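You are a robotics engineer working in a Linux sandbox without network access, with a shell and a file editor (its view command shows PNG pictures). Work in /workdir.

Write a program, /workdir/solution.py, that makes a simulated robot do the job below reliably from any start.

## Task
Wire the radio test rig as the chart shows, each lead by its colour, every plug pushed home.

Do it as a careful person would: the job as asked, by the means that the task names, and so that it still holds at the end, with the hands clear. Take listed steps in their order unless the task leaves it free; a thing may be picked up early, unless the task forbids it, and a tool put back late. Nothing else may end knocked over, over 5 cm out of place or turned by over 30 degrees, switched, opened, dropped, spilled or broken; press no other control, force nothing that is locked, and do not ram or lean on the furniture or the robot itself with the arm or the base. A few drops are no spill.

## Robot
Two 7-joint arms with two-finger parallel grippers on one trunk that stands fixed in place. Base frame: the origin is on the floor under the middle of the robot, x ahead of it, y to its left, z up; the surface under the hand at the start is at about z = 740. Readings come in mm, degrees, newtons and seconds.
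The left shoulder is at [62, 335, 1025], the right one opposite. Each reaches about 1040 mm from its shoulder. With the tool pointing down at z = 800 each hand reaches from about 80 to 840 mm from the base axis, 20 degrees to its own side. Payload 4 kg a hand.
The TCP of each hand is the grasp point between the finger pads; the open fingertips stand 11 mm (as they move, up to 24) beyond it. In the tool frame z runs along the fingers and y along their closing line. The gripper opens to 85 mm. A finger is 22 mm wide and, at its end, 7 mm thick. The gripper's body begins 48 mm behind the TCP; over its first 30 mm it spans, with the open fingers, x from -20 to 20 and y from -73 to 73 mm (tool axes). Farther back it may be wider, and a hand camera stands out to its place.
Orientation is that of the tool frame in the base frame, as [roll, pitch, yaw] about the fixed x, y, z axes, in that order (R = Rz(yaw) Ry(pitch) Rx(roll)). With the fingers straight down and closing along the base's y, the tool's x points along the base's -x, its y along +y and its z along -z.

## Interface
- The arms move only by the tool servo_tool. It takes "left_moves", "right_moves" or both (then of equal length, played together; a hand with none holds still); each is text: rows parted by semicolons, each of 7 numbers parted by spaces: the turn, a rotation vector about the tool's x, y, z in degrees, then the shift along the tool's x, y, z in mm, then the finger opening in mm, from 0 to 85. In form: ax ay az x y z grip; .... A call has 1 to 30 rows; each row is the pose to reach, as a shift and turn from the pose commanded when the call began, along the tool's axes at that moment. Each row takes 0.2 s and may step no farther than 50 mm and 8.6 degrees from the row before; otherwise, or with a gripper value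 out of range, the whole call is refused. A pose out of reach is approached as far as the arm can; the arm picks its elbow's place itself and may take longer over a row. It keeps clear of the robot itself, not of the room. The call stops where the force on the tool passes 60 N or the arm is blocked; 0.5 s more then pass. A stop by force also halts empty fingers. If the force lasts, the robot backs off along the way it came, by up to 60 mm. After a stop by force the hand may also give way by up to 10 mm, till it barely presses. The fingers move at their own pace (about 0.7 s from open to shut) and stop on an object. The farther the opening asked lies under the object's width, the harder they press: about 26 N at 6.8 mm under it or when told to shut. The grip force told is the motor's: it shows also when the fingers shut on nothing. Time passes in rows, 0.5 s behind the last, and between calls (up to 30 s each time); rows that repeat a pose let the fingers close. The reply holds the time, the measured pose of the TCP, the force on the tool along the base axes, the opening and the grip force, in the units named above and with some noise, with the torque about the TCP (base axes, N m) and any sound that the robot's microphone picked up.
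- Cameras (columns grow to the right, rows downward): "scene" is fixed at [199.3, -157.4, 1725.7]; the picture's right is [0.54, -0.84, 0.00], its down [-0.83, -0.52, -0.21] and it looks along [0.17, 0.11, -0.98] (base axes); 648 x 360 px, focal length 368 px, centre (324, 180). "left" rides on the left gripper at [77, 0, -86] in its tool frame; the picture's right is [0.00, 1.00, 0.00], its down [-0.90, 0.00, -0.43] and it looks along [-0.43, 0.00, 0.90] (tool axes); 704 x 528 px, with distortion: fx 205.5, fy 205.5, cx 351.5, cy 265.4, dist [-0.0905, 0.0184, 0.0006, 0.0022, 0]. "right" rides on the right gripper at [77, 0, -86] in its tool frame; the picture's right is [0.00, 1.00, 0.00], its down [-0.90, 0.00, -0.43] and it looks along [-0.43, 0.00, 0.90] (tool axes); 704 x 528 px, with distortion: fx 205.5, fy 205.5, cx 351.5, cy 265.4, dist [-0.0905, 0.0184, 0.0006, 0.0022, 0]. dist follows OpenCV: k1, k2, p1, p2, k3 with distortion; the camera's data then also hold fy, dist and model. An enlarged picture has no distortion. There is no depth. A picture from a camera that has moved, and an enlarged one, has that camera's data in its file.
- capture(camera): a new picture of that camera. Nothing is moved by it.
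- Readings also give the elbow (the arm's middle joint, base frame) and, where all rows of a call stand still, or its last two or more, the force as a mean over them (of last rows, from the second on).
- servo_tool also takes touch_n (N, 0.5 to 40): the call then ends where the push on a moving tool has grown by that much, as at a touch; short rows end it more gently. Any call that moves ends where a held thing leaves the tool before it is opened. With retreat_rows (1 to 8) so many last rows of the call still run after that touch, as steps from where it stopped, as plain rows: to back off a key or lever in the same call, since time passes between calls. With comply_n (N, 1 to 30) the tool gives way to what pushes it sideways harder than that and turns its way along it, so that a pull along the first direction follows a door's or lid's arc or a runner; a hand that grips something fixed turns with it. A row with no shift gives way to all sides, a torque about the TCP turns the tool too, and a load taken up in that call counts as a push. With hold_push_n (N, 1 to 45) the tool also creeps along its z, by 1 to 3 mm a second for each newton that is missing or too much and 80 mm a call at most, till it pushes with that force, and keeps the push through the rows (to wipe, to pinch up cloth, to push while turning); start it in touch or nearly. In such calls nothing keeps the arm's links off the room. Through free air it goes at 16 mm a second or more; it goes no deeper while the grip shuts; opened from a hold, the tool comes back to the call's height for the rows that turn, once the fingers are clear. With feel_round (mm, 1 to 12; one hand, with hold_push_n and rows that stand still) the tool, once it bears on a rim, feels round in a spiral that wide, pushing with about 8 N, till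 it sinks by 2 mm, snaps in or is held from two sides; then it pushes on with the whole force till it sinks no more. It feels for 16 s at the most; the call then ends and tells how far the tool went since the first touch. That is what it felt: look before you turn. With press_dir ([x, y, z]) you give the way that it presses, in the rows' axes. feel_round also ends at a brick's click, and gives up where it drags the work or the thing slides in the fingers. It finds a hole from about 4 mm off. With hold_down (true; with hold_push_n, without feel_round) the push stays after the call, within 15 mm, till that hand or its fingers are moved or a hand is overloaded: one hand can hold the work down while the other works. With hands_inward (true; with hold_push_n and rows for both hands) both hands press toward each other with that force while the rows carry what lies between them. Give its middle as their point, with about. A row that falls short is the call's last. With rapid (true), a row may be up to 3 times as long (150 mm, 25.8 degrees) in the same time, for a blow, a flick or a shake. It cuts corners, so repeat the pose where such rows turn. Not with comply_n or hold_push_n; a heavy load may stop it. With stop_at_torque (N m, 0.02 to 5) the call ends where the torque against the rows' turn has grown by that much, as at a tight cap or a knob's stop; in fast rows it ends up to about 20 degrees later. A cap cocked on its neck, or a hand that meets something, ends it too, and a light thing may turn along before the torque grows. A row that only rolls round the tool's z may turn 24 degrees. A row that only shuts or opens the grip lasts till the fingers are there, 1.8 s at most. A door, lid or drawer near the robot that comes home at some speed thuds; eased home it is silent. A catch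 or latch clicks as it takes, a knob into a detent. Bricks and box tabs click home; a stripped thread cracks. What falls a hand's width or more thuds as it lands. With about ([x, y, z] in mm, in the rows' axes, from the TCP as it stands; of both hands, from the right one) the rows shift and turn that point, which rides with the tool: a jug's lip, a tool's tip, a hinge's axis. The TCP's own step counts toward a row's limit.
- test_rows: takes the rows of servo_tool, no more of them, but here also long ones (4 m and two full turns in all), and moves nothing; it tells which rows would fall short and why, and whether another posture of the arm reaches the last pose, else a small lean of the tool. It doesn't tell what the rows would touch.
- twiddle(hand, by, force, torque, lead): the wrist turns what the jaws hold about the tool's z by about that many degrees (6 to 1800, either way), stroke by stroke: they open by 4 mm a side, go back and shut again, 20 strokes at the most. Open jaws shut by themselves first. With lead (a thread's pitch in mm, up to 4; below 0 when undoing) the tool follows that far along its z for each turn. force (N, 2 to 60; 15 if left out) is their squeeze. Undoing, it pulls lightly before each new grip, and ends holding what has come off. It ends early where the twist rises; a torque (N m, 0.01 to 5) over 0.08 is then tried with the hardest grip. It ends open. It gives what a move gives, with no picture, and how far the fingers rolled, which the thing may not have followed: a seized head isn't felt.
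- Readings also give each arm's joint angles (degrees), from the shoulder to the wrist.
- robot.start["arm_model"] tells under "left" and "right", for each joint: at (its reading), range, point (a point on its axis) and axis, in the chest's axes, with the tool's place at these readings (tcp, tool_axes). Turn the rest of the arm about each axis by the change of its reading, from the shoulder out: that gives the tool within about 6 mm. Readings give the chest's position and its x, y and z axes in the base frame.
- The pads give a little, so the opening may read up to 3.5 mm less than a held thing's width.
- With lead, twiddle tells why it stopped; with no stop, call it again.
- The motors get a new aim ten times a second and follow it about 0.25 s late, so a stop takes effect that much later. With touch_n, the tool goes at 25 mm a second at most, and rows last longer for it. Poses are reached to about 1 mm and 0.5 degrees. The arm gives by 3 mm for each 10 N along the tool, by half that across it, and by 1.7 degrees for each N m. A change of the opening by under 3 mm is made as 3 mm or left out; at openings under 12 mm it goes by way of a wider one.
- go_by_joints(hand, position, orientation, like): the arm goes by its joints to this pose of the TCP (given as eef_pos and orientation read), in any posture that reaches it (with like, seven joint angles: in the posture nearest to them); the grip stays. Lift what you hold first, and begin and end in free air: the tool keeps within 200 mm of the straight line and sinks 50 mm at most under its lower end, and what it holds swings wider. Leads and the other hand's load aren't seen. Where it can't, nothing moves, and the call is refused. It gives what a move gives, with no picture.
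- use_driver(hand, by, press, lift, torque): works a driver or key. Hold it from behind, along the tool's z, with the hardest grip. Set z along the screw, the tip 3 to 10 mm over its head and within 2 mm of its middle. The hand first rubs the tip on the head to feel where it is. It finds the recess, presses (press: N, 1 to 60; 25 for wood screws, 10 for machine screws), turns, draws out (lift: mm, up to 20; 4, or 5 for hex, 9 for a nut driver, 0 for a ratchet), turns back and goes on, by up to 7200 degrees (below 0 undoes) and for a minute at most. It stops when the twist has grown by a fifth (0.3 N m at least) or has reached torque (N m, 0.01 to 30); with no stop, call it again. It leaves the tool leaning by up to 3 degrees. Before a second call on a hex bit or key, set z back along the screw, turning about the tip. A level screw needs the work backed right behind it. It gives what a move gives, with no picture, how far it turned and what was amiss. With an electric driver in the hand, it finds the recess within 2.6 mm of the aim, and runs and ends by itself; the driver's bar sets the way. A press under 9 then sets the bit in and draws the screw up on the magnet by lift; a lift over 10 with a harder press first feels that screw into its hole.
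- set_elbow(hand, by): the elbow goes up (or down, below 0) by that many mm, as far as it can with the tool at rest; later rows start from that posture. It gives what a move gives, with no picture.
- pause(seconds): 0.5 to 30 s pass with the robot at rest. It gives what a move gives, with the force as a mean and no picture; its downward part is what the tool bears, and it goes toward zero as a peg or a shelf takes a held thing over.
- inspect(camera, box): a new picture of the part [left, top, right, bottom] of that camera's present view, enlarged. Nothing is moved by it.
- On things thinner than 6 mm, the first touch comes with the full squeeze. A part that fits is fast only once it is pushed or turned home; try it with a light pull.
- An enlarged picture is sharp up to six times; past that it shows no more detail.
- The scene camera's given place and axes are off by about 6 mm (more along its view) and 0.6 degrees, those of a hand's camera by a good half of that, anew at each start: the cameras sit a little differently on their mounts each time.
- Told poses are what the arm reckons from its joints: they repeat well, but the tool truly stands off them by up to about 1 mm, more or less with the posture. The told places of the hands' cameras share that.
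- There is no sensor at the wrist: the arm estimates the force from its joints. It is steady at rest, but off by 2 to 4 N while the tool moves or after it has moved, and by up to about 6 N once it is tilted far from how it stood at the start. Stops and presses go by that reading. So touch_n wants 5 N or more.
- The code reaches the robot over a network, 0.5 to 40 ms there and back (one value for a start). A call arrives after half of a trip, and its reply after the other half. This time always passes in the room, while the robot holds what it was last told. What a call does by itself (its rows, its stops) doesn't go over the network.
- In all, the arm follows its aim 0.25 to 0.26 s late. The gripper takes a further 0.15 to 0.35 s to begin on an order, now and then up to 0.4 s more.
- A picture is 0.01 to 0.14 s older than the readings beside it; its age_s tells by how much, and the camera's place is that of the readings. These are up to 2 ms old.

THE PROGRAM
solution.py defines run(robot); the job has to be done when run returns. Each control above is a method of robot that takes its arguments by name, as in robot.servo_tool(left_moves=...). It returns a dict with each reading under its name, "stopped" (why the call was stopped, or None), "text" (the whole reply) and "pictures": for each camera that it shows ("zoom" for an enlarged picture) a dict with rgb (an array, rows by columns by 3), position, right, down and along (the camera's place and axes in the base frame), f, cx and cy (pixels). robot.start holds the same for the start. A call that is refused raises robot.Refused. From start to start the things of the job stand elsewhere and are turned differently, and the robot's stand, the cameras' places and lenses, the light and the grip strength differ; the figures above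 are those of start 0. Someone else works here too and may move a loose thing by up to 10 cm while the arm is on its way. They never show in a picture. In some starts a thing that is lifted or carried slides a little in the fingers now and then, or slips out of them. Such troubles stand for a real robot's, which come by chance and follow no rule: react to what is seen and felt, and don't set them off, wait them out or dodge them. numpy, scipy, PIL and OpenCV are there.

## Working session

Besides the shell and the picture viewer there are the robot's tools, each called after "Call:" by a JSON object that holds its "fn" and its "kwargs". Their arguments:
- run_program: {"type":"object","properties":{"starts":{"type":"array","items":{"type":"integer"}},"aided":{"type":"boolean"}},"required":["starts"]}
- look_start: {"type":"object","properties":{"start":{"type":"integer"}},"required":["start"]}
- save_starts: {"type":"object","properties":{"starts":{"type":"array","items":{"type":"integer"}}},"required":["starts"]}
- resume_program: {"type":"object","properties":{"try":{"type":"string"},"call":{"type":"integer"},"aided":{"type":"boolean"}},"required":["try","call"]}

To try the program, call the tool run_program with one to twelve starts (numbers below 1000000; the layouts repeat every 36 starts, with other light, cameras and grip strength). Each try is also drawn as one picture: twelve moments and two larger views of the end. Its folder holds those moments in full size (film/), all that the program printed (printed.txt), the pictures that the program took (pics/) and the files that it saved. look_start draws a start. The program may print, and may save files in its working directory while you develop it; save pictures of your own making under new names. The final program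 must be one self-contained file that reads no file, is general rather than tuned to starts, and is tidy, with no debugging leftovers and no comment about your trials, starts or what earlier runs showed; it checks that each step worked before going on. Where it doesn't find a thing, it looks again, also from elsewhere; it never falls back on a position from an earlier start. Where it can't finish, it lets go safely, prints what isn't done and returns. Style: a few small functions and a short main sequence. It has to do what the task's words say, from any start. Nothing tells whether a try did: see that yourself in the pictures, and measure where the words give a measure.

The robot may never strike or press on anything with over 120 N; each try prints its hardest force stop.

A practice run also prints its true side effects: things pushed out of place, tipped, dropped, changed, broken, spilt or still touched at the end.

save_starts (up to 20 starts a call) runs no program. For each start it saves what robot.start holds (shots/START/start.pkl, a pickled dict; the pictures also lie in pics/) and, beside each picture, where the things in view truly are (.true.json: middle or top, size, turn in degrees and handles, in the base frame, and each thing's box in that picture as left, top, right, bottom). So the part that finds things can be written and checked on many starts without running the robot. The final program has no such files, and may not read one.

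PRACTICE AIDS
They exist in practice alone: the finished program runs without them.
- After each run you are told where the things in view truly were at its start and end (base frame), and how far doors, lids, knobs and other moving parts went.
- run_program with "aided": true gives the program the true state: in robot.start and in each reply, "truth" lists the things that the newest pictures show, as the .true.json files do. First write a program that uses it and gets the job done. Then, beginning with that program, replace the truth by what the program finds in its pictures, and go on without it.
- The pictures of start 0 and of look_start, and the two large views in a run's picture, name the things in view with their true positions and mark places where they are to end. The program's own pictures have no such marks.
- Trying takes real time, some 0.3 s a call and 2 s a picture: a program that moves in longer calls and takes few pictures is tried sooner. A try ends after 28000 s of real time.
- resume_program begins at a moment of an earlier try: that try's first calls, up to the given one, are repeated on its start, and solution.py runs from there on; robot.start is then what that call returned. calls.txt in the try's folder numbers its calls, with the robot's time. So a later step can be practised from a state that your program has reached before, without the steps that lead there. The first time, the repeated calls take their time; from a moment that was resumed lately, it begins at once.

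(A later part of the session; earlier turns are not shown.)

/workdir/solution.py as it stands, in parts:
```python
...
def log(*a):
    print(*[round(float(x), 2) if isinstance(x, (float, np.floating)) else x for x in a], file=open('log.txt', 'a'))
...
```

Call:
{"fn": "run_program", "kwargs": {"starts": [0,5,11,13,21,64,10,35,12,33]}}

```text
start 0: the program ran to its end; ended at 391 s after 320 calls; force stops 0; side effects: none; picture: runs/017_start0/film.png
truly, at the start (base frame, mm): yellow lead middle [389.0, -154.0, 742.0]; yellow plug middle [479.0, -112.0, 744.0], turned -77.0 degrees; yellow plug middle [489.0, -153.0, 744.0], turned -77.0 degrees; blue lead middle [341.0, 141.0, 742.0]; blue plug middle [440.0, 156.0, 744.0], turned -94.0 degrees; blue plug middle [438.0, 114.0, 744.0], turned -94.0 degrees; white lead middle [328.0, -333.0, 742.0]; white plug middle [424.0, -304.0, 744.0], turned -85.0 degrees; white plug middle [428.0, -346.0, 744.0], turned -85.0 degrees; green lead middle [331.0, -77.0, 742.0]; green plug middle [425.0, -51.0, 744.0], turned -80.0 degrees; green plug middle [432.0, -93.0, 744.0], turned -80.0 degrees; red lead middle [261.0, -80.0, 742.0]; red plug middle [360.0, -64.0, 744.0], turned -93.0 degrees; red plug middle [358.0, -106.0, 744.0], turned -93.0 degrees; orange lead middle [319.0, -182.0, 743.0]
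truly, at the end (base frame, mm): yellow lead middle [424.0, 21.0, 752.0]; yellow plug middle [508.0, -32.0, 767.0], turned -92.0 degrees; yellow plug middle [508.0, 75.0, 767.0], turned -90.0 degrees; blue lead middle [423.0, 36.0, 754.0]; blue plug middle [508.0, 130.0, 767.0], turned -90.0 degrees; blue plug middle [508.0, -59.0, 767.0], turned -90.0 degrees; white lead middle [426.0, -154.0, 756.0]; white plug middle [508.0, -220.0, 767.0], turned -90.0 degrees; white plug middle [508.0, -86.0, 767.0], turned -90.0 degrees; green lead middle [429.0, -77.0, 754.0]; green plug middle [508.0, 20.0, 767.0], turned -90.0 degrees; green plug middle [508.0, -113.0, 767.0], turned -90.0 degrees; red lead middle [429.0, -226.0, 757.0]; red plug middle [508.0, -330.0, 767.0], turned -90.0 degrees; red plug middle [508.0, -140.0, 767.0], turned -90.0 degrees; orange lead middle [414.0, -220.0, 752.0]
not done: []

start 5: the program ran to its end; ended at 455 s after 360 calls; force stops 0; side effects: none; picture: runs/017_start5/film.png
truly, at the start (base frame, mm): yellow lead middle [364.0, -83.0, 742.0]; yellow plug middle [465.0, -80.0, 744.0], turned -100.0 degrees; yellow plug middle [456.0, -121.0, 744.0], turned -100.0 degrees; blue lead middle [298.0, 149.0, 742.0]; blue plug middle [384.0, 201.0, 744.0], turned -71.0 degrees; blue plug middle [397.0, 161.0, 744.0], turned -71.0 degrees; white lead middle [314.0, -273.0, 742.0]; white plug middle [413.0, -256.0, 744.0], turned -92.0 degrees; white plug middle [411.0, -298.0, 744.0], turned -92.0 degrees; green lead middle [349.0, -38.0, 743.0]; green plug middle [432.0, 19.0, 744.0], turned -67.0 degrees; green plug middle [446.0, -20.0, 744.0], turned -68.0 degrees; red lead middle [343.0, 60.0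, 742.0]; red plug middle [430.0, 110.0, 744.0], turned -72.0 degrees; red plug middle [443.0, 70.0, 744.0], turned -72.0 degrees; orange lead middle [395.0, -186.0, 742.0]
truly, at the end (base frame, mm): yellow lead middle [423.0, 70.0, 754.0]; yellow plug middle [508.0, 18.0, 767.0], turned -90.0 degrees; yellow plug middle [508.0, 125.0, 767.0], turned -90.0 degrees; blue lead middle [435.0, 86.0, 759.0]; blue plug middle [508.0, -9.0, 767.0], turned -90.0 degrees; blue plug middle [508.0, 180.0, 767.0], turned -90.0 degrees; white lead middle [427.0, -103.0, 755.0]; white plug middle [508.0, -170.0, 767.0], turned -90.0 degrees; white plug middle [508.0, -36.0, 767.0], turned -90.0 degrees; green lead middle [417.0, 3.0, 750.0]; green plug middle [508.0, 70.0, 767.0], turned -90.0 degrees; green plug middle [508.0, -64.0, 767.0], turned -90.0 degrees; red lead middle [437.0, -185.0, 760.0]; red plug middle [508.0, -280.0, 767.0], turned -90.0 degrees; red plug middle [508.0, -90.0, 767.0], turned -90.0 degrees; orange lead middle [414.0, -170.0, 752.0]
not done: []

start 11: the program ran to its end; ended at 389 s after 320 calls; force stops 0; side effects: none; picture: runs/017_start11/film.png
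truly, at the start (base frame, mm): yellow lead middle [254.0, -99.0, 742.0]; yellow plug middle [349.0, -66.0, 744.0], turned -83.0 degrees; yellow plug middle [354.0, -108.0, 745.0], turned -83.0 degrees; blue lead middle [241.0, 139.0, 742.0]; blue plug middle [338.0, 163.0, 744.0], turned -88.0 degrees; blue plug middle [339.0, 121.0, 744.0], turned -88.0 degrees; white lead middle [234.0, -226.0, 742.0]; white plug middle [334.0, -226.0, 744.0], turned -102.0 degrees; white plug middle [326.0, -267.0, 744.0], turned -102.0 degrees; green lead middle [329.0, 12.0, 742.0]; green plug middle [429.0, 20.0, 744.0], turned -97.0 degrees; green plug middle [424.0, -22.0, 744.0], turned -97.0 degrees; red lead middle [309.0, 117.0, 742.0]; red plug middle [409.0, 111.0, 744.0], turned -106.0 degrees; red plug middle [398.0, 70.0, 744.0], turned -106.0 degrees; orange lead middle [303.0, -140.0, 742.0]
truly, at the end (base frame, mm): yellow lead middle [403.0, 23.0, 761.0]; yellow plug middle [458.0, 18.0, 767.0], turned -90.0 degrees; yellow plug middle [458.0, 125.0, 767.0], turned -90.0 degrees; blue lead middle [373.0, 86.0, 753.0]; blue plug middle [458.0, 180.0, 767.0], turned -90.0 degrees; blue plug middle [458.0, -9.0, 767.0], turned -90.0 degrees; white lead middle [377.0, -103.0, 756.0]; white plug middle [458.0, -170.0, 767.0], turned -90.0 degrees; white plug middle [458.0, -36.0, 767.0], turned -90.0 degrees; green lead middle [367.0, 3.0, 750.0]; green plug middle [458.0, 70.0, 767.0], turned -90.0 degrees; green plug middle [458.0, -63.0, 767.0], turned -90.0 degrees; red lead middle [404.0, -181.0, 757.0]; red plug middle [458.0, -280.0, 767.0], turned -90.0 degrees; red plug middle [458.0, -90.0, 767.0], turned -90.0 degrees; orange lead middle [399.0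, -120.0, 760.0]
not done: []

start 13: the program ran to its end; ended at 455 s after 375 calls; force stops 0; side effects: none; picture: runs/017_start13/film.png
truly, at the start (base frame, mm): yellow lead middle [380.0, -70.0, 742.0]; yellow plug middle [479.0, -81.0, 744.0], turned -108.0 degrees; yellow plug middle [466.0, -121.0, 744.0], turned -108.0 degrees; blue lead middle [343.0, 134.0, 742.0]; blue plug middle [426.0, 192.0, 744.0], turned -66.0 degrees; blue plug middle [439.0, 154.0, 744.0], turned -68.0 degrees; white lead middle [260.0, -222.0, 742.0]; white plug middle [352.0, -182.0, 744.0], turned -79.0 degrees; white plug middle [360.0, -224.0, 744.0], turned -79.0 degrees; green lead middle [393.0, 5.0, 742.0]; green plug middle [492.0, 18.0, 744.0], turned -94.0 degrees; green plug middle [489.0, -23.0, 744.0], turned -94.0 degrees; red lead middle [308.0, 61.0, 742.0]; red plug middle [402.0, 90.0, 744.0], turned -76.0 degrees; red plug middle [405.0, 76.0, 744.0], turned -75.0 degrees; orange lead middle [350.0, -163.0, 743.0]
truly, at the end (base frame, mm): yellow lead middle [423.0, 70.0, 754.0]; yellow plug middle [508.0, 18.0, 767.0], turned -91.0 degrees; yellow plug middle [508.0, 125.0, 767.0], turned -90.0 degrees; blue lead middle [436.0, 86.0, 758.0]; blue plug middle [508.0, -9.0, 767.0], turned -90.0 degrees; blue plug middle [508.0, 180.0, 767.0], turned -90.0 degrees; white lead middle [427.0, -103.0, 754.0]; white plug middle [508.0, -170.0, 767.0], turned -90.0 degrees; white plug middle [508.0, -36.0, 767.0], turned -90.0 degrees; green lead middle [416.0, 6.0, 751.0]; green plug middle [508.0, 70.0, 767.0], turned -90.0 degrees; green plug middle [508.0, -63.0, 767.0], turned -90.0 degrees; red lead middle [437.0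, -185.0, 759.0]; red plug middle [508.0, -280.0, 767.0], turned -90.0 degrees; red plug middle [508.0, -90.0, 767.0], turned -89.0 degrees; orange lead middle [414.0, -174.0, 752.0]
not done: []

start 21: the program ran to its end; ended at 528 s after 434 calls; force stops 0; side effects: none; picture: runs/017_start21/film.png
truly, at the start (base frame, mm): yellow lead middle [385.0, -82.0, 742.0]; yellow plug middle [486.0, -77.0, 744.0], turned -103.0 degrees; yellow plug middle [477.0, -118.0, 744.0], turned -103.0 degrees; blue lead middle [382.0, 182.0, 742.0]; blue plug middle [477.0, 215.0, 744.0], turned -83.0 degrees; blue plug middle [482.0, 174.0, 744.0], turned -83.0 degrees; white lead middle [242.0, -167.0, 741.0]; white plug middle [337.0, -136.0, 744.0], turned -84.0 degrees; white plug middle [341.0, -177.0, 745.0], turned -84.0 degrees; green lead middle [392.0, -21.0, 742.0]; green plug middle [489.0, 4.0, 744.0], turned -88.0 degrees; green plug middle [490.0, -38.0, 744.0], turned -88.0 degrees; red lead middle [321.0, 112.0, 742.0]; red plug middle [415.0, 77.0, 744.0], turned -123.0 degrees; red plug middle [392.0, 41.0, 744.0], turned -123.0 degrees; orange lead middle [333.0, -159.0, 742.0]
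truly, at the end (base frame, mm): yellow lead middle [416.0, 56.0, 756.0]; yellow plug middle [508.0, 125.0, 767.0], turned -90.0 degrees; yellow plug middle [508.0, 17.0, 767.0], turned -90.0 degrees; blue lead middle [438.0, 85.0, 756.0]; blue plug middle [508.0, -10.0, 767.0], turned -90.0 degrees; blue plug middle [508.0, 180.0, 767.0], turned -90.0 degrees; white lead middle [419.0, -118.0, 753.0]; white plug middle [508.0, -36.0, 767.0], turned -90.0 degrees; white plug middle [508.0, -170.0, 767.0], turned -90.0 degrees; green lead middle [421.0, 19.0, 753.0]; green plug middle [508.0, 70.0, 767.0], turned -90.0 degrees; green plug middle [508.0, -64.0, 767.0], turned -90.0 degrees; red lead middle [434.0, -185.0, 760.0]; red plug middle [508.0, -280.0, 767.0], turned -90.0 degrees; red plug middle [508.0, -90.0, 767.0], turned -90.0 degrees; orange lead middle [452.0, -191.0, 755.0]
not done: []

start 64: the program crashed; ended at 61 s after 28 calls; force stops 0; side effects: none; picture: runs/017_start64/film.png
truly, at the start (base frame, mm): yellow lead middle [301.0, -171.0, 742.0]; yellow plug middle [400.0, -158.0, 744.0], turned -94.0 degrees; yellow plug middle [396.0, -199.0, 744.0], turned -94.0 degrees; blue lead middle [309.0, 99.0, 742.0]; blue plug middle [408.0, 112.0, 744.0], turned -95.0 degrees; blue plug middle [405.0, 70.0, 744.0], turned -95.0 degrees; white lead middle [337.0, -410.0, 742.0]; white plug middle [433.0, -384.0, 744.0], turned -87.0 degrees; white plug middle [436.0, -426.0, 744.0], turned -87.0 degrees; green lead middle [275.0, -111.0, 743.0]; green plug middle [371.0, -81.0, 744.0], turned -85.0 degrees; green plug middle [374.0, -123.0, 744.0], turned -84.0 degrees; red lead middle [331.0, -86.0, 742.0];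 red plug middle [426.0, -54.0, 744.0], turned -83.0 degrees; red plug middle [431.0, -95.0, 744.0], turned -83.0 degrees; orange lead middle [321.0, -284.0, 742.0]
truly, at the end (base frame, mm): yellow lead middle [301.0, -171.0, 742.0]; yellow plug middle [400.0, -158.0, 744.0], turned -94.0 degrees; yellow plug middle [396.0, -199.0, 744.0], turned -94.0 degrees; blue lead middle [309.0, 99.0, 742.0]; blue plug middle [408.0, 112.0, 744.0], turned -95.0 degrees; blue plug middle [405.0, 70.0, 744.0], turned -95.0 degrees; white lead middle [337.0, -410.0, 742.0]; white plug middle [433.0, -384.0, 744.0], turned -87.0 degrees; white plug middle [436.0, -426.0, 744.0], turned -87.0 degrees; green lead middle [275.0, -111.0, 743.0]; green plug middle [371.0, -81.0, 744.0], turned -85.0 degrees; green plug middle [374.0, -123.0, 744.0], turned -84.0 degrees; red lead middle [331.0, -86.0, 742.0]; red plug middle [426.0, -54.0, 744.0], turned -83.0 degrees; red plug middle [431.0, -95.0, 744.0], turned -83.0 degrees; orange lead middle [321.0, -284.0, 742.0]
Traceback (most recent call last):
  File "solution.py", line 893, in run
    hand.rig = rig = calibrate(hand, rig)
                     ~~~~~~~~~^^^^^^^^^^^
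  File "solution.py", line 348, in calibrate
    raise Trouble("the rig's sockets were not seen")
<run_path>.Trouble: the rig's sockets were not seen

start 10: the program ran to its end; ended at 425 s after 334 calls; force stops 0; side effects: none; picture: runs/017_start10/film.png
truly, at the start (base frame, mm): yellow lead middle [518.0, -75.0, 742.0]; yellow plug middle [618.0, -80.0, 744.0], turned -105.0 degrees; yellow plug middle [607.0, -121.0, 744.0], turned -105.0 degrees; blue lead middle [536.0, 182.0, 742.0]; blue plug middle [635.0, 193.0, 744.0], turned -96.0 degrees; blue plug middle [631.0, 152.0, 744.0], turned -96.0 degrees; white lead middle [512.0, -339.0, 742.0]; white plug middle [577.0, -263.0, 744.0], turned -53.0 degrees; white plug middle [603.0, -297.0, 744.0], turned -53.0 degrees; green lead middle [590.0, -35.0, 742.0]; green plug middle [680.0, -5.0, 744.0], turned -71.0 degrees; green plug middle [693.0, -44.0, 744.0], turned -71.0 degrees; red lead middle [585.0, 157.0, 742.0]; red plug middle [686.0, 160.0, 744.0], turned -102.0 degrees; red plug middle [677.0, 119.0, 744.0], turned -102.0 degrees; orange lead middle [555.0, -149.0, 742.0]
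truly, at the end (base frame, mm): yellow lead middle [624.0, 70.0, 753.0]; yellow plug middle [708.0, 18.0, 767.0], turned -90.0 degrees; yellow plug middle [708.0, 125.0, 767.0], turned -90.0 degrees; blue lead middle [623.0, 86.0, 755.0]; blue plug middle [708.0, 180.0, 767.0], turned -90.0 degrees; blue plug middle [708.0, -9.0, 767.0], turned -90.0 degrees; white lead middle [627.0, -103.0, 755.0]; white plug middle [708.0, -170.0, 767.0], turned -90.0 degrees; white plug middle [708.0, -36.0, 767.0], turned -90.0 degrees; green lead middle [617.0, 12.0, 751.0]; green plug middle [708.0, 70.0, 767.0], turned -90.0 degrees; green plug middle [708.0, -63.0, 767.0], turned -90.0 degrees; red lead middle [635.0, -185.0, 760.0]; red plug middle [708.0, -280.0, 767.0], turned -90.0 degrees; red plug middle [708.0, -90.0, 767.0], turned -90.0 degrees; orange lead middle [614.0, -170.0, 753.0]
not done: []

start 35: the program ran to its end; ended at 534 s after 470 calls; force stops 0; side effects: none; picture: runs/017_start35/film.png
truly, at the start (base frame, mm): yellow lead middle [363.0, -76.0, 742.0]; yellow plug middle [465.0, -68.0, 744.0], turned -96.0 degrees; yellow plug middle [455.0, -107.0, 744.0], turned -98.0 degrees; blue lead middle [267.0, 167.0, 742.0]; blue plug middle [365.0, 185.0, 744.0], turned -92.0 degrees; blue plug middle [364.0, 143.0, 744.0], turned -92.0 degrees; white lead middle [388.0, -300.0, 742.0]; white plug middle [484.0, -271.0, 744.0], turned -85.0 degrees; white plug middle [487.0, -313.0, 744.0], turned -85.0 degrees; green lead middle [321.0, 23.0, 742.0]; green plug middle [418.0, -2.0, 744.0], turned -116.0 degrees; green plug middle [399.0, -39.0, 744.0], turned -116.0 degrees; red lead middle [304.0, 5.0, 744.0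]; red plug middle [370.0, 80.0, 745.0], turned -54.0 degrees; red plug middle [396.0, 46.0, 745.0], turned -54.0 degrees; orange lead middle [324.0, -128.0, 743.0]
truly, at the end (base frame, mm): yellow lead middle [424.0, 71.0, 755.0]; yellow plug middle [508.0, 18.0, 767.0], turned -90.0 degrees; yellow plug middle [508.0, 125.0, 767.0], turned -90.0 degrees; blue lead middle [424.0, 88.0, 753.0]; blue plug middle [508.0, 180.0, 767.0], turned -90.0 degrees; blue plug middle [508.0, -9.0, 767.0], turned -91.0 degrees; white lead middle [430.0, -129.0, 772.0]; white plug middle [507.0, -169.0, 767.0], turned -93.0 degrees; white plug middle [508.0, -36.0, 767.0], turned -90.0 degrees; green lead middle [416.0, -1.0, 751.0]; green plug middle [508.0, 70.0, 767.0], turned -87.0 degrees; green plug middle [508.0, -63.0, 767.0], turned -92.0 degrees; red lead middle [437.0, -186.0, 760.0]; red plug middle [508.0, -280.0, 767.0], turned -90.0 degrees; red plug middle [508.0, -90.0, 767.0], turned -90.0 degrees; orange lead middle [419.0, -192.0, 755.0]
not done: []

start 12: the program ran to its end; ended at 447 s after 358 calls; force stops 0; side effects: none; picture: runs/017_start12/film.png
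truly, at the start (base frame, mm): yellow lead middle [311.0, -121.0, 742.0]; yellow plug middle [410.0, -106.0, 744.0], turned -93.0 degrees; yellow plug middle [407.0, -148.0, 744.0], turned -93.0 degrees; blue lead middle [308.0, 98.0, 743.0]; blue plug middle [387.0, 160.0, 744.0], turned -64.0 degrees; blue plug middle [403.0, 124.0, 745.0], turned -64.0 degrees; white lead middle [288.0, -272.0, 742.0]; white plug middle [383.0, -304.0, 744.0], turned -121.0 degrees; white plug middle [361.0, -340.0, 744.0], turned -121.0 degrees; green lead middle [251.0, -45.0, 742.0]; green plug middle [351.0, -41.0, 744.0], turned -100.0 degrees; green plug middle [344.0, -82.0, 744.0], turned -100.0 degrees; red lead middle [305.0, 101.0, 743.0]; red plug middle [411.0, 81.0, 744.0], turned -110.0 degrees; red plug middle [379.0, 45.0, 745.0], turned -108.0 degrees; orange lead middle [340.0, -289.0, 745.0]
truly, at the end (base frame, mm): yellow lead middle [374.0, 20.0, 755.0]; yellow plug middle [458.0, -33.0, 767.0], turned -90.0 degrees; yellow plug middle [458.0, 75.0, 767.0], turned -90.0 degrees; blue lead middle [373.0, 36.0, 753.0]; blue plug middle [458.0, 130.0, 767.0], turned -90.0 degrees; blue plug middle [458.0, -59.0, 767.0], turned -90.0 degrees; white lead middle [377.0, -154.0, 755.0]; white plug middle [458.0, -220.0, 767.0], turned -90.0 degrees; white plug middle [458.0, -86.0, 767.0], turned -90.0 degrees; green lead middle [366.0, -47.0, 751.0]; green plug middle [458.0, 20.0, 767.0], turned -90.0 degrees; green plug middle [458.0, -114.0, 767.0], turned -90.0 degrees; red lead middle [379.0, -230.0, 759.0]; red plug middle [458.0, -329.0, 767.0], turned -93.0 degrees; red plug middle [458.0, -140.0, 767.0], turned -90.0 degrees; orange lead middle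 [368.0, -238.0, 752.0]
not done: []

start 33: the program ran to its end; ended at 392 s after 320 calls; force stops 0; side effects: none; picture: runs/017_start33/film.png
truly, at the start (base frame, mm): yellow lead middle [327.0, -47.0, 742.0]; yellow plug middle [415.0, -90.0, 745.0], turned -126.0 degrees; yellow plug middle [396.0, -119.0, 744.0], turned -126.0 degrees; blue lead middle [322.0, 156.0, 742.0]; blue plug middle [408.0, 207.0, 744.0], turned -72.0 degrees; blue plug middle [422.0, 167.0, 744.0], turned -72.0 degrees; white lead middle [261.0, -224.0, 742.0]; white plug middle [355.0, -187.0, 744.0], turned -80.0 degrees; white plug middle [360.0, -229.0, 745.0], turned -80.0 degrees; green lead middle [389.0, -35.0, 742.0]; green plug middle [490.0, -42.0, 744.0], turned -106.0 degrees; green plug middle [477.0, -81.0, 744.0], turned -107.0 degrees; red lead middle [293.0, 32.0, 742.0]; red plug middle [394.0, 42.0, 744.0], turned -93.0 degrees; red plug middle [388.0, 6.0, 744.0], turned -95.0 degrees; orange lead middle [338.0, -224.0, 742.0]
truly, at the end (base frame, mm): yellow lead middle [424.0, 70.0, 751.0]; yellow plug middle [508.0, 18.0, 767.0], turned -90.0 degrees; yellow plug middle [508.0, 125.0, 767.0], turned -90.0 degrees; blue lead middle [436.0, 86.0, 759.0]; blue plug middle [508.0, -9.0, 767.0], turned -90.0 degrees; blue plug middle [508.0, 180.0, 767.0], turned -90.0 degrees; white lead middle [429.0, -104.0, 753.0]; white plug middle [508.0, -170.0, 767.0], turned -90.0 degrees; white plug middle [508.0, -36.0, 767.0], turned -90.0 degrees; green lead middle [422.0, -18.0, 755.0]; green plug middle [508.0, 70.0, 767.0], turned -89.0 degrees; green plug middle [508.0, -63.0, 767.0], turned -90.0 degrees; red lead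 middle [433.0, -165.0, 758.0]; red plug middle [508.0, -280.0, 767.0], turned -90.0 degrees; red plug middle [508.0, -90.0, 767.0], turned -90.0 degrees; orange lead middle [414.0, -172.0, 752.0]
not done: []
```

```bash
cd /workdir; wc -l solution.py; cp -r src src_v2; cat > lg.sh <<'E'
grep -E "^(survey|DRAG|PLAN|TROUBLE|   mv|NOTE|  push True|  push False False)" runs/$1/log.txt | sed -E 's/time_s: [0-9.]+//; s/  +/ /g; s/\(right hand\)|\(left hand\)//; s/the force on the tool changed by as much as/touch/; s/(left|right) hand out of reach, approached as far as the arm can/OOR/; s/PLAN ([a-z])[a-z]+ ([A-Z0-9]{1,3})[A-Z]* ([lr])[a-z]+ /\1>\2 \3/; s/survey /#/' | cut -c1-${2:-120} | tr '\n' ' ' | sed 's/  */ /g'; echo
E
for s in 0 5 11 13 21 10 35 12 33; do echo "== $s: $(sh lg.sh 017_start$s)"; done
```

```text
925 solution.py
== 0: #1 y>1 l8 #2 y>ELE r8 #3 o>6 r8 #4 o>GEA r2 #5 r>5 r8 #6 r>BAT r8 #7 b>AIL r8 #8 b>2 r8 #9 g>4 r8 #10 g>RUD r8 #11 w>THR r2 #12 w>3 r8 #13 
== 5: #1 g>4 l8 #2 g>RUD l8 #3 DRAG red left 9 0 [-77. 162.] [-127. 172.] #4 DRAG red left 13 0 [-64. 122.] [-105. 52.] #5 DRAG red left 9 0 [-127. 97.] [-177. 87.] #6 y>1 l8 #7 y>ELE l8 #8 o>6 r8 #9 o>GEA r8 #10 w>THR r2 #11 w>3 r8 mv right 324.1 [497. -36. 790.] short 7 F [-2. -0. 3.] w 12.1 8 : touch [] [ 60. 46. 36. 98. 147. -39. -9.] push False False [-7.5 0.99 -0.4 ] [-1.7 -0.2 2.6] mv right 332.5 [486. -36. 790.] short 12 F [-1. 1. 0.] w 12.1 2 : it sank and bears again, or is held from two ['the ri push True True [ 0.09 -0.08 -0.01] [-1. 0.9 0.2] #12 r>5 r8 #13 r>BAT r8 #14 b>AIL r8 #15 b>2 l8 #16 
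== 11: #1 o>6 r8 #2 o>GEA r2 #3 r>5 r8 #4 r>BAT r8 #5 g>4 r8 #6 g>RUD r8 #7 b>AIL r8 #8 b>2 r8 #9 y>1 r8 #10 y>ELE l8 #11 w>THR r-4 #12 w>3 r-4 #13 
== 13: #1 g>4 l8 #2 g>RUD l8 #3 DRAG red left 18 0 [-103. 127.] [-183. 67.] #4 y>1 l8 #5 y>ELE l8 #6 o>GEA r8 #7 o>6 r8 #8 DRAG white right 6 -10 [-154. -132.] [-105. -122.] #9 w>THR r2 #10 w>3 r8 #11 r>5 r8 #12 r>BAT r8 #13 b>AIL r8 #14 b>2 l8 #15 g>4 r8 mv right 434.0 [480. -64. 811.] short 1 F [-3. 1. -4.] w 12.1 ['heard: pop'] [ 67. 43. 46. 108. 137. -34. 2.] #16 
== 21: #1 DRAG red left 9 0 [-116. 88.] [-166. 88.] #2 DRAG red right 15 0 [-94. 123.] [-184. 143.] #3 g>4 r8 #4 g>RUD r8 #5 b>AIL r8 #6 b>2 l8 #7 y>1 l8 mv left 223.4 [476. -74. 769.] short 10 F [-1. 0. 2.] w 17.2 4 : touch w [] [ 29. 54. -31. 84. -140. -48. -63.] TROUBLE the fingers met something beside the plug #8 y>1 l8 mv left 236.4 [476. -74. 769.] short 15 F [-2. 0. 4.] w 16.8 4 : touch w [] [ 29. 54. -32. 83. -140. -50. -62.] TROUBLE the fingers met something beside the plug #9 y>ELE l8 mv left 249.2 [476. -74. 768.] short 11 F [ 2. -1. -1.] w 16.8 4 : touch w ['heard: pop'] [ 29. 54. -32. 84. -138. -48. TROUBLE the fingers met something beside the plug #10 DRAG green left 11 0 [ -5. -12.] [-55. 28.] #11 g>4 l8 #12 DRAG yellow left 13 0 [-21. -28.] [-71. 42.] #13 y>ELE l8 #14 y>1 l8 #15 w>THR r2 #16 w>3 l8 #17 o>6 l8 #18 o>GEA r8 #19 r>5 r8 #20 r>BAT r8 #21 
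== 10: #1 g>4 r8 #2 g>RUD l8 #3 DRAG red left 18 0 [-31. 167.] [-131. 177.] #4 y>1 l8 #5 y>ELE l8 #6 o>6 r8 #7 o>GEA r8 #8 r>5 r8 #9 r>BAT r8 #10 b>AIL l8 #11 b>2 l8 #12 w>THR r8 #13 w>3 r8 #14 
== 35: #1 o>6 r8 #2 #3 o>GEA r8 #4 DRAG yellow left 18 0 [-52. -58.] [-172. -78.] TROUBLE the fingers did not close on the cable alone #5 DRAG yellow left 18 0 [-52. -59.] [-172. -79.] #6 r>5 l8 #7 r>BAT r8 #8 #9 b>AIL r8 #10 #11 b>2 r8 #12 #13 g>4 r8 #14 g>RUD r8 mv right 314.8 [436. 12. 768.] short 6 F [2. 2. 1.] w 16.8 4 : touch [] [ 59. 44. 23. 103. 152. -30. 8.] TROUBLE the fingers met something beside the plug #15 g>RUD r8 mv right 327.7 [434. 13. 768.] short 5 F [ 1. -0. 0.] w 17.2 4 : touch [] [ 60. 44. 25. 103. 149. -31. 12.] TROUBLE the fingers met something beside the plug #16 #17 DRAG green right 6 0 [-66. 72.] [-66. 112.] #18 #19 g>RUD r8 #20 #21 y>1 r8 #22 #23 y>ELE r8 #24 #25 w>THR r8 mv right 444.4 [ 473. -273. 768.] short 7 F [-0. 0. 3.] w 16.8 4 : touch [] [ 26. 37. 25. 121. 137. -21. 38.] TROUBLE the fingers met something beside the plug #26 #27 w>THR r8 mv right 463.6 [ 478. -169. 815.] short 0 F [ 2. -1. -2.] w 12.0 ['heard: pop'] [ 49. 37. 38. 113. 144. -34. 12.] #28 r>BAT r8 #29 w>3 r8 #30 
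== 12: #1 g>4 l8 #2 g>RUD l8 #3 o>6 r2 #4 o>GEA r2 #5 DRAG yellow right 18 -20 [-49. -48.] [-159. -68.] #6 r>5 r8 #7 DRAG red right 16 0 [-36. 195.] [-46. 95.] #8 r>BAT r8 #9 b>AIL r8 #10 b>2 r8 #11 DRAG yellow right 6 -10 [-146. -81.] [-136. -41.] #12 y>1 l8 #13 y>ELE r8 #14 w>THR r2 #15 w>3 r-4 #16 
== 33: #1 g>RUD l8 #2 g>4 l8 #3 y>1 l8 #4 y>ELE l8 #5 w>THR r2 #6 w>3 r2 #7 o>GEA r2 #8 o>6 r2 #9 r>5 r8 #10 r>BAT r8 #11 b>AIL r8 #12 b>2 l2 #13 
```

```bash
cd /workdir && cat build.sh && wc -l src/*.py && cat src/a_core.py
```

```text
cd /workdir; python3 - <<'PY'
parts=[open('src/'+n).read().rstrip()+'\n\n\n' for n in ('a_core.py','b_rig.py','c_plugs.py','d_work.py','dev.py')]
open('solution.py','w').write(''.join(parts)); open('lib.py','w').write(''.join(parts))
PY
python3 -c "import solution"
  246 src/a_core.py
  101 src/b_rig.py
  156 src/c_plugs.py
  386 src/d_work.py
   26 src/dev.py
  915 total
"""Wire the radio test rig as its chart shows, with the hands' cameras as the only eyes."""
from collections import Counter, namedtuple
from itertools import combinations, permutations

import cv2
import numpy as np
from scipy.optimize import least_squares
from scipy.spatial.transform import Rotation

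UP = np.array([0.0, 0.0, 1.0])
BENCH_Z = 740.0

# The rig's frame: origin amid the sockets on their front plane, x into them, y left, z up.
SOCKETS = {"AILERON": 230.0, "ELEVATOR": 175.0, "RUDDER": 120.0,
           "1": 67.5, "2": 40.5, "3": 13.5, "4": -13.5, "5": -40.5, "6": -67.5,
           "THROTTLE": -120.0, "GEAR": -175.0, "BATTERY": -230.0}
RECEIVER = tuple("123456")
GROUPS = (("AILERON", "ELEVATOR", "RUDDER"), RECEIVER, ("THROTTLE", "GEAR", "BATTERY"))
SOCKET_HEIGHT = 27.0
RECEIVER_HEIGHT = 46.0

FINGERTIP = 24.5            # from the TCP, along the tool, with the fingers nearly shut
WRIST = 310.0               # from the TCP back to the wrist's middle
UPPER_ARM, FOREARM = 421.0, 314.0
REACH = (255.0, 705.0)      # comfortable span from the shoulder to the wrist
CROSSING = {"left": 150.0, "right": 190.0}      # how far each hand may go to the side of the parked arm
# Postures in which the hands may turn far both ways, with both elbows to the left, off the wall.
POSTURES = {"left": [-15, 10, -30, 95, -168, -80, -20], "right": [35, 20, 55, 90, 160, -80, 20]}


class Trouble(Exception):
    """A step did not work out."""


# ---------------------------------------------------------------- geometry

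def turn(yaw=0.0, pitch=0.0, roll=0.0):
    return Rotation.from_euler("xyz", [roll, pitch, yaw], degrees=True).as_matrix()


def upright(yaw=0.0, lean=0.0, roll=0.0):
    """Tool axes with the fingers down, leaning toward the heading, and the camera behind them."""
    return turn(yaw, -lean, roll) @ np.diag([-1.0, 1.0, -1.0])


class Frame:
    """A place and its axes (the columns of a matrix)."""

    def __init__(self, at, axes):
        self.at, self.axes = np.array(at, float), np.array(axes, float)

    def __call__(self, points):
        return self.at + np.asarray(points, float) @ self.axes.T

    def __matmul__(self, other):
        return Frame(self(other.at), self.axes @ other.axes)

    def local(self, points):
        return (np.asarray(points, float) - self.at) @ self.axes

    def inverse(self):
        return Frame(self.local(np.zeros(3)), self.axes.T)

    def moved(self, shift):
        return Frame(self.at + shift, self.axes)

    def nudged(self, change):
        """This frame after a shift (mm) and a turn (degrees) along its own axes."""
        return self @ Frame(change[:3], Rotation.from_rotvec(change[3:], degrees=True).as_matrix())

    @property
    def yaw(self):
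        return np.degrees(np.arctan2(self.axes[1, 0], self.axes[0, 0]))


def offset(x=0.0, y=0.0, z=0.0):
    return Frame([x, y, z], np.eye(3))


def lattice(*values):
    return np.stack(np.meshgrid(*values, indexing="ij"), -1).reshape(-1, len(values)).astype(float)


class View:
    """A picture with its camera, whose told place is corrected by the given error."""

    def __init__(self, picture, error=np.zeros(6)):
        self.rgb, self.f = picture["rgb"], picture["f"]
        self.centre = np.array([picture["cx"], picture["cy"]])
        self.radial = picture.get("dist", (0.0, 0.0))[:2]
        axes = np.array([picture["right"], picture["down"], picture["along"]]).T
        self.told = Frame(picture["position"], Rotation.from_matrix(axes).as_matrix())
        self.camera = self.told.nudged(error)

    def pixels(self, points):
        ahead = self.camera.local(points)
        flat = ahead[..., :2] / np.maximum(ahead[..., 2:], 1.0)
        r2 = flat[..., :1] ** 2 + flat[..., 1:] ** 2
        return self.centre + self.f * flat * (1 + self.radial[0] * r2 + self.radial[1] * r2 ** 2)

    def scale_at(self, point):
        return self.f / self.camera.local(point)[2]

    def on_level(self, pixel, z):
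        """Where the pixel's ray meets the level z (for enlarged pictures, which have no distortion)."""
        ray = self.camera.axes @ np.r_[(pixel - self.centre) / self.f, 1]
        return self.camera.at + ray * (z - self.camera.at[2]) / ray[2]

    def sample(self, image, points):
        """The values of an image of this view at a table of points."""
        return cv2.remap(image, self.pixels(points).astype(np.float32), None, cv2.INTER_LINEAR)

    def flatten(self, origin, down, right, shape):
        """The picture as it falls on a plane: origin is the first pixel, down and right are its steps."""
        rows, columns = np.mgrid[:shape[0], :shape[1]]
        return self.sample(self.rgb, origin + rows[..., None] * down + columns[..., None] * right)


# ---------------------------------------------------------------- hands

class Hand:
    """One arm: keeps its last readings and its camera's mounting error."""

    def __init__(self, robot, side):
        self.robot, self.side, self.sign = robot, side, 1 if side == "left" else -1
        self.model = robot.start["arm_model"][side]
        self.shoulder = np.add(robot.start["chest position"], self.model["point"][1])
        self.read(robot.start)
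        self.grip = 85.0
        self.wide = View(robot.start["pictures"][side])
        self.mount = self.pose.inverse() @ self.wide.told
        self.error, self.rig = np.zeros(6), None
        self.home = Frame([400, 320 * self.sign, 1050], upright())

    def read(self, reply):
        roll, pitch, yaw = reply[self.side + "_orientation"]
        self.pose = Frame(reply[self.side + "_eef_pos"], turn(yaw, pitch, roll))
        self.width = reply[self.side + "_grip_width"]
        self.force = np.array(reply[self.side + "_wrist_force"])
        self.joints = np.array(reply[self.side + "_joint angles"])
        self.elbow = np.array(reply[self.side + "_elbow"])
        self.stopped, self.text = reply["stopped"], reply["text"]

    def reaches(self, pose):
        """Whether the arm has this pose with its elbow bent and its wrist not straight."""
        arm = pose([0, 0, -WRIST]) - self.shoulder
        span = np.linalg.norm(arm)
        if not REACH[0] < span < REACH[1] or self.sign * pose.at[1] < -CROSSING[self.side]:
            return False
        forearm_dip = np.arccos((span ** 2 + FOREARM ** 2 - UPPER_ARM ** 2) / (2 * span * FOREARM)) - np.arcsin(arm[2] / span)
        tool_dip = np.arctan2(-pose.axes[2, 2], pose.axes[:2, 2] @ arm[:2] / np.linalg.norm(arm[:2]))
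        return np.degrees(tool_dip - forearm_dip) > 12

    def rows(self, poses):
        steps = [self.pose.inverse() @ pose for pose in poses]
        rows = [[*Rotation.from_matrix(step.axes).as_rotvec(degrees=True), *step.at, self.grip] for step in steps]
        return {self.side + "_moves": "; ".join(" ".join(f"{value:.3f}" for value in row) for row in rows)}

    def can_do(self, *poses):
        return "every row is in reach" in self.robot.test_rows(**self.rows(poses))["text"]

    def move(self, *poses, grip=None, step=35.0, rest=0, **options):
        """Go through the poses in straight lines, step mm a row. Tells whether nothing stopped the hand."""
        self.grip = self.grip if grip is None else grip
        path = [self.pose]
        for pose in poses:
            start = path[-1]
            change = (start.inverse() @ pose)
            spin = Rotation.from_matrix(change.axes).as_rotvec(degrees=True)
            count = int(max(np.linalg.norm(change.at) / step, np.linalg.norm(spin) / 8)) + 1
            path += [start.nudged(np.r_[change.at, spin] * k / count) for k in range(1, count + 1)]
        path = (path[1:] or path) + path[-1:] * rest
        for first in range(0, len(path), 30):
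            part = path[first:first + 30]
            self.read(self.robot.servo_tool(**self.rows(part), **options))
            logmove(self, part[-1])
            if self.stopped or "out of reach" in self.text:
                return False
        return True

    def go(self, *poses, **options):
        if not self.move(*poses, **options):
            raise Trouble(f"the {self.side} hand did not get to its place")

    def rise(self, height):
        self.move(self.pose.moved(max(0.0, BENCH_Z + height - self.pose.at[2]) * UP), step=20, rest=1)

    def pose_at(self, joints):
        pose = Frame(self.model["tcp"], np.transpose(self.model["tool_axes"]))
        for k in reversed(range(7)):
            spin = np.multiply(self.model["axis"][k], joints[k] - self.model["at"][k])
            spin = Rotation.from_rotvec(spin, degrees=True).as_matrix()
            pose = Frame(self.model["point"][k] - spin @ self.model["point"][k], spin) @ pose
        return pose.moved(self.robot.start["chest position"])

    def swing(self, joints, pose=None):
        pose = pose or self.pose_at(joints)
        angles = Rotation.from_matrix(pose.axes).as_euler("xyz", degrees=True)
        self.read(self.robot.go_by_joints(hand=self.side, position=pose.at.tolist(),
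                                          orientation=angles.tolist(), like=joints))

    def flip_wrist(self):
        """Go from the starting posture to the working one, by way of a straight wrist."""
        roll, way = float(np.sign(self.model["at"][6])), -self.sign
        self.swing([15, -10, 15, 100, 0, 8, 160 * roll])
        self.swing([15, -10, 15, 100, 150 * way, -8, 10 * way * roll])
        self.swing(POSTURES[self.side], self.home)

    def park(self):
        self.move(self.pose.moved(max(0.0, BENCH_Z + 170 - self.pose.at[2]) * UP), self.home, step=45)
        if np.abs(self.joints - POSTURES[self.side]).max() > 45:
            log('   reposture', self.side, self.joints.round(0))
            self.swing(POSTURES[self.side], self.home)

    def look(self, frame, half):
        """An enlarged view of the box that reaches half (x, y, z) around the frame's origin."""
        corners = frame(lattice([-1, 1], [-1, 1], [-1, 1]) * half)
        self.wide.camera = (self.pose @ self.mount).nudged(self.error)
        pixels = self.wide.pixels(corners)
        size = np.array(self.wide.rgb.shape[1::-1])
        span = size * np.clip((np.ptp(pixels, axis=0) / size).max(), 1 / 6, 0.9)
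        low = np.clip((pixels.min(0) + pixels.max(0) - span) / 2, 0, size - span)
        box = [int(value) for value in (*low, *(low + span))]
        return View(self.robot.inspect(camera=self.side, box=box)["pictures"]["zoom"], self.error)

    def eyeing(self, point, axes, distance):
        """The pose with these axes from which the camera has the point straight ahead."""
        return Frame(point - axes @ self.mount([0, 0, distance]), axes)



def take_over(hands, hand):
    """Make this hand the first of the two, the one at work, and park the other."""
    if hands[0] is not hand:
        hands[0].park()
        hands.reverse()
    return hand


def choose_hand(hands, leans, route):
    """A hand and a lean with which all the poses of route(hand, lean) are in reach; that hand takes over."""
    for lean, hand in [(lean, hand) for lean in leans for hand in hands]:
        poses = route(hand, lean)
        if all(map(hand.reaches, poses)) and take_over(hands, hand).can_do(*poses):
            return hand, lean
    raise Trouble("no hand reaches there")
```

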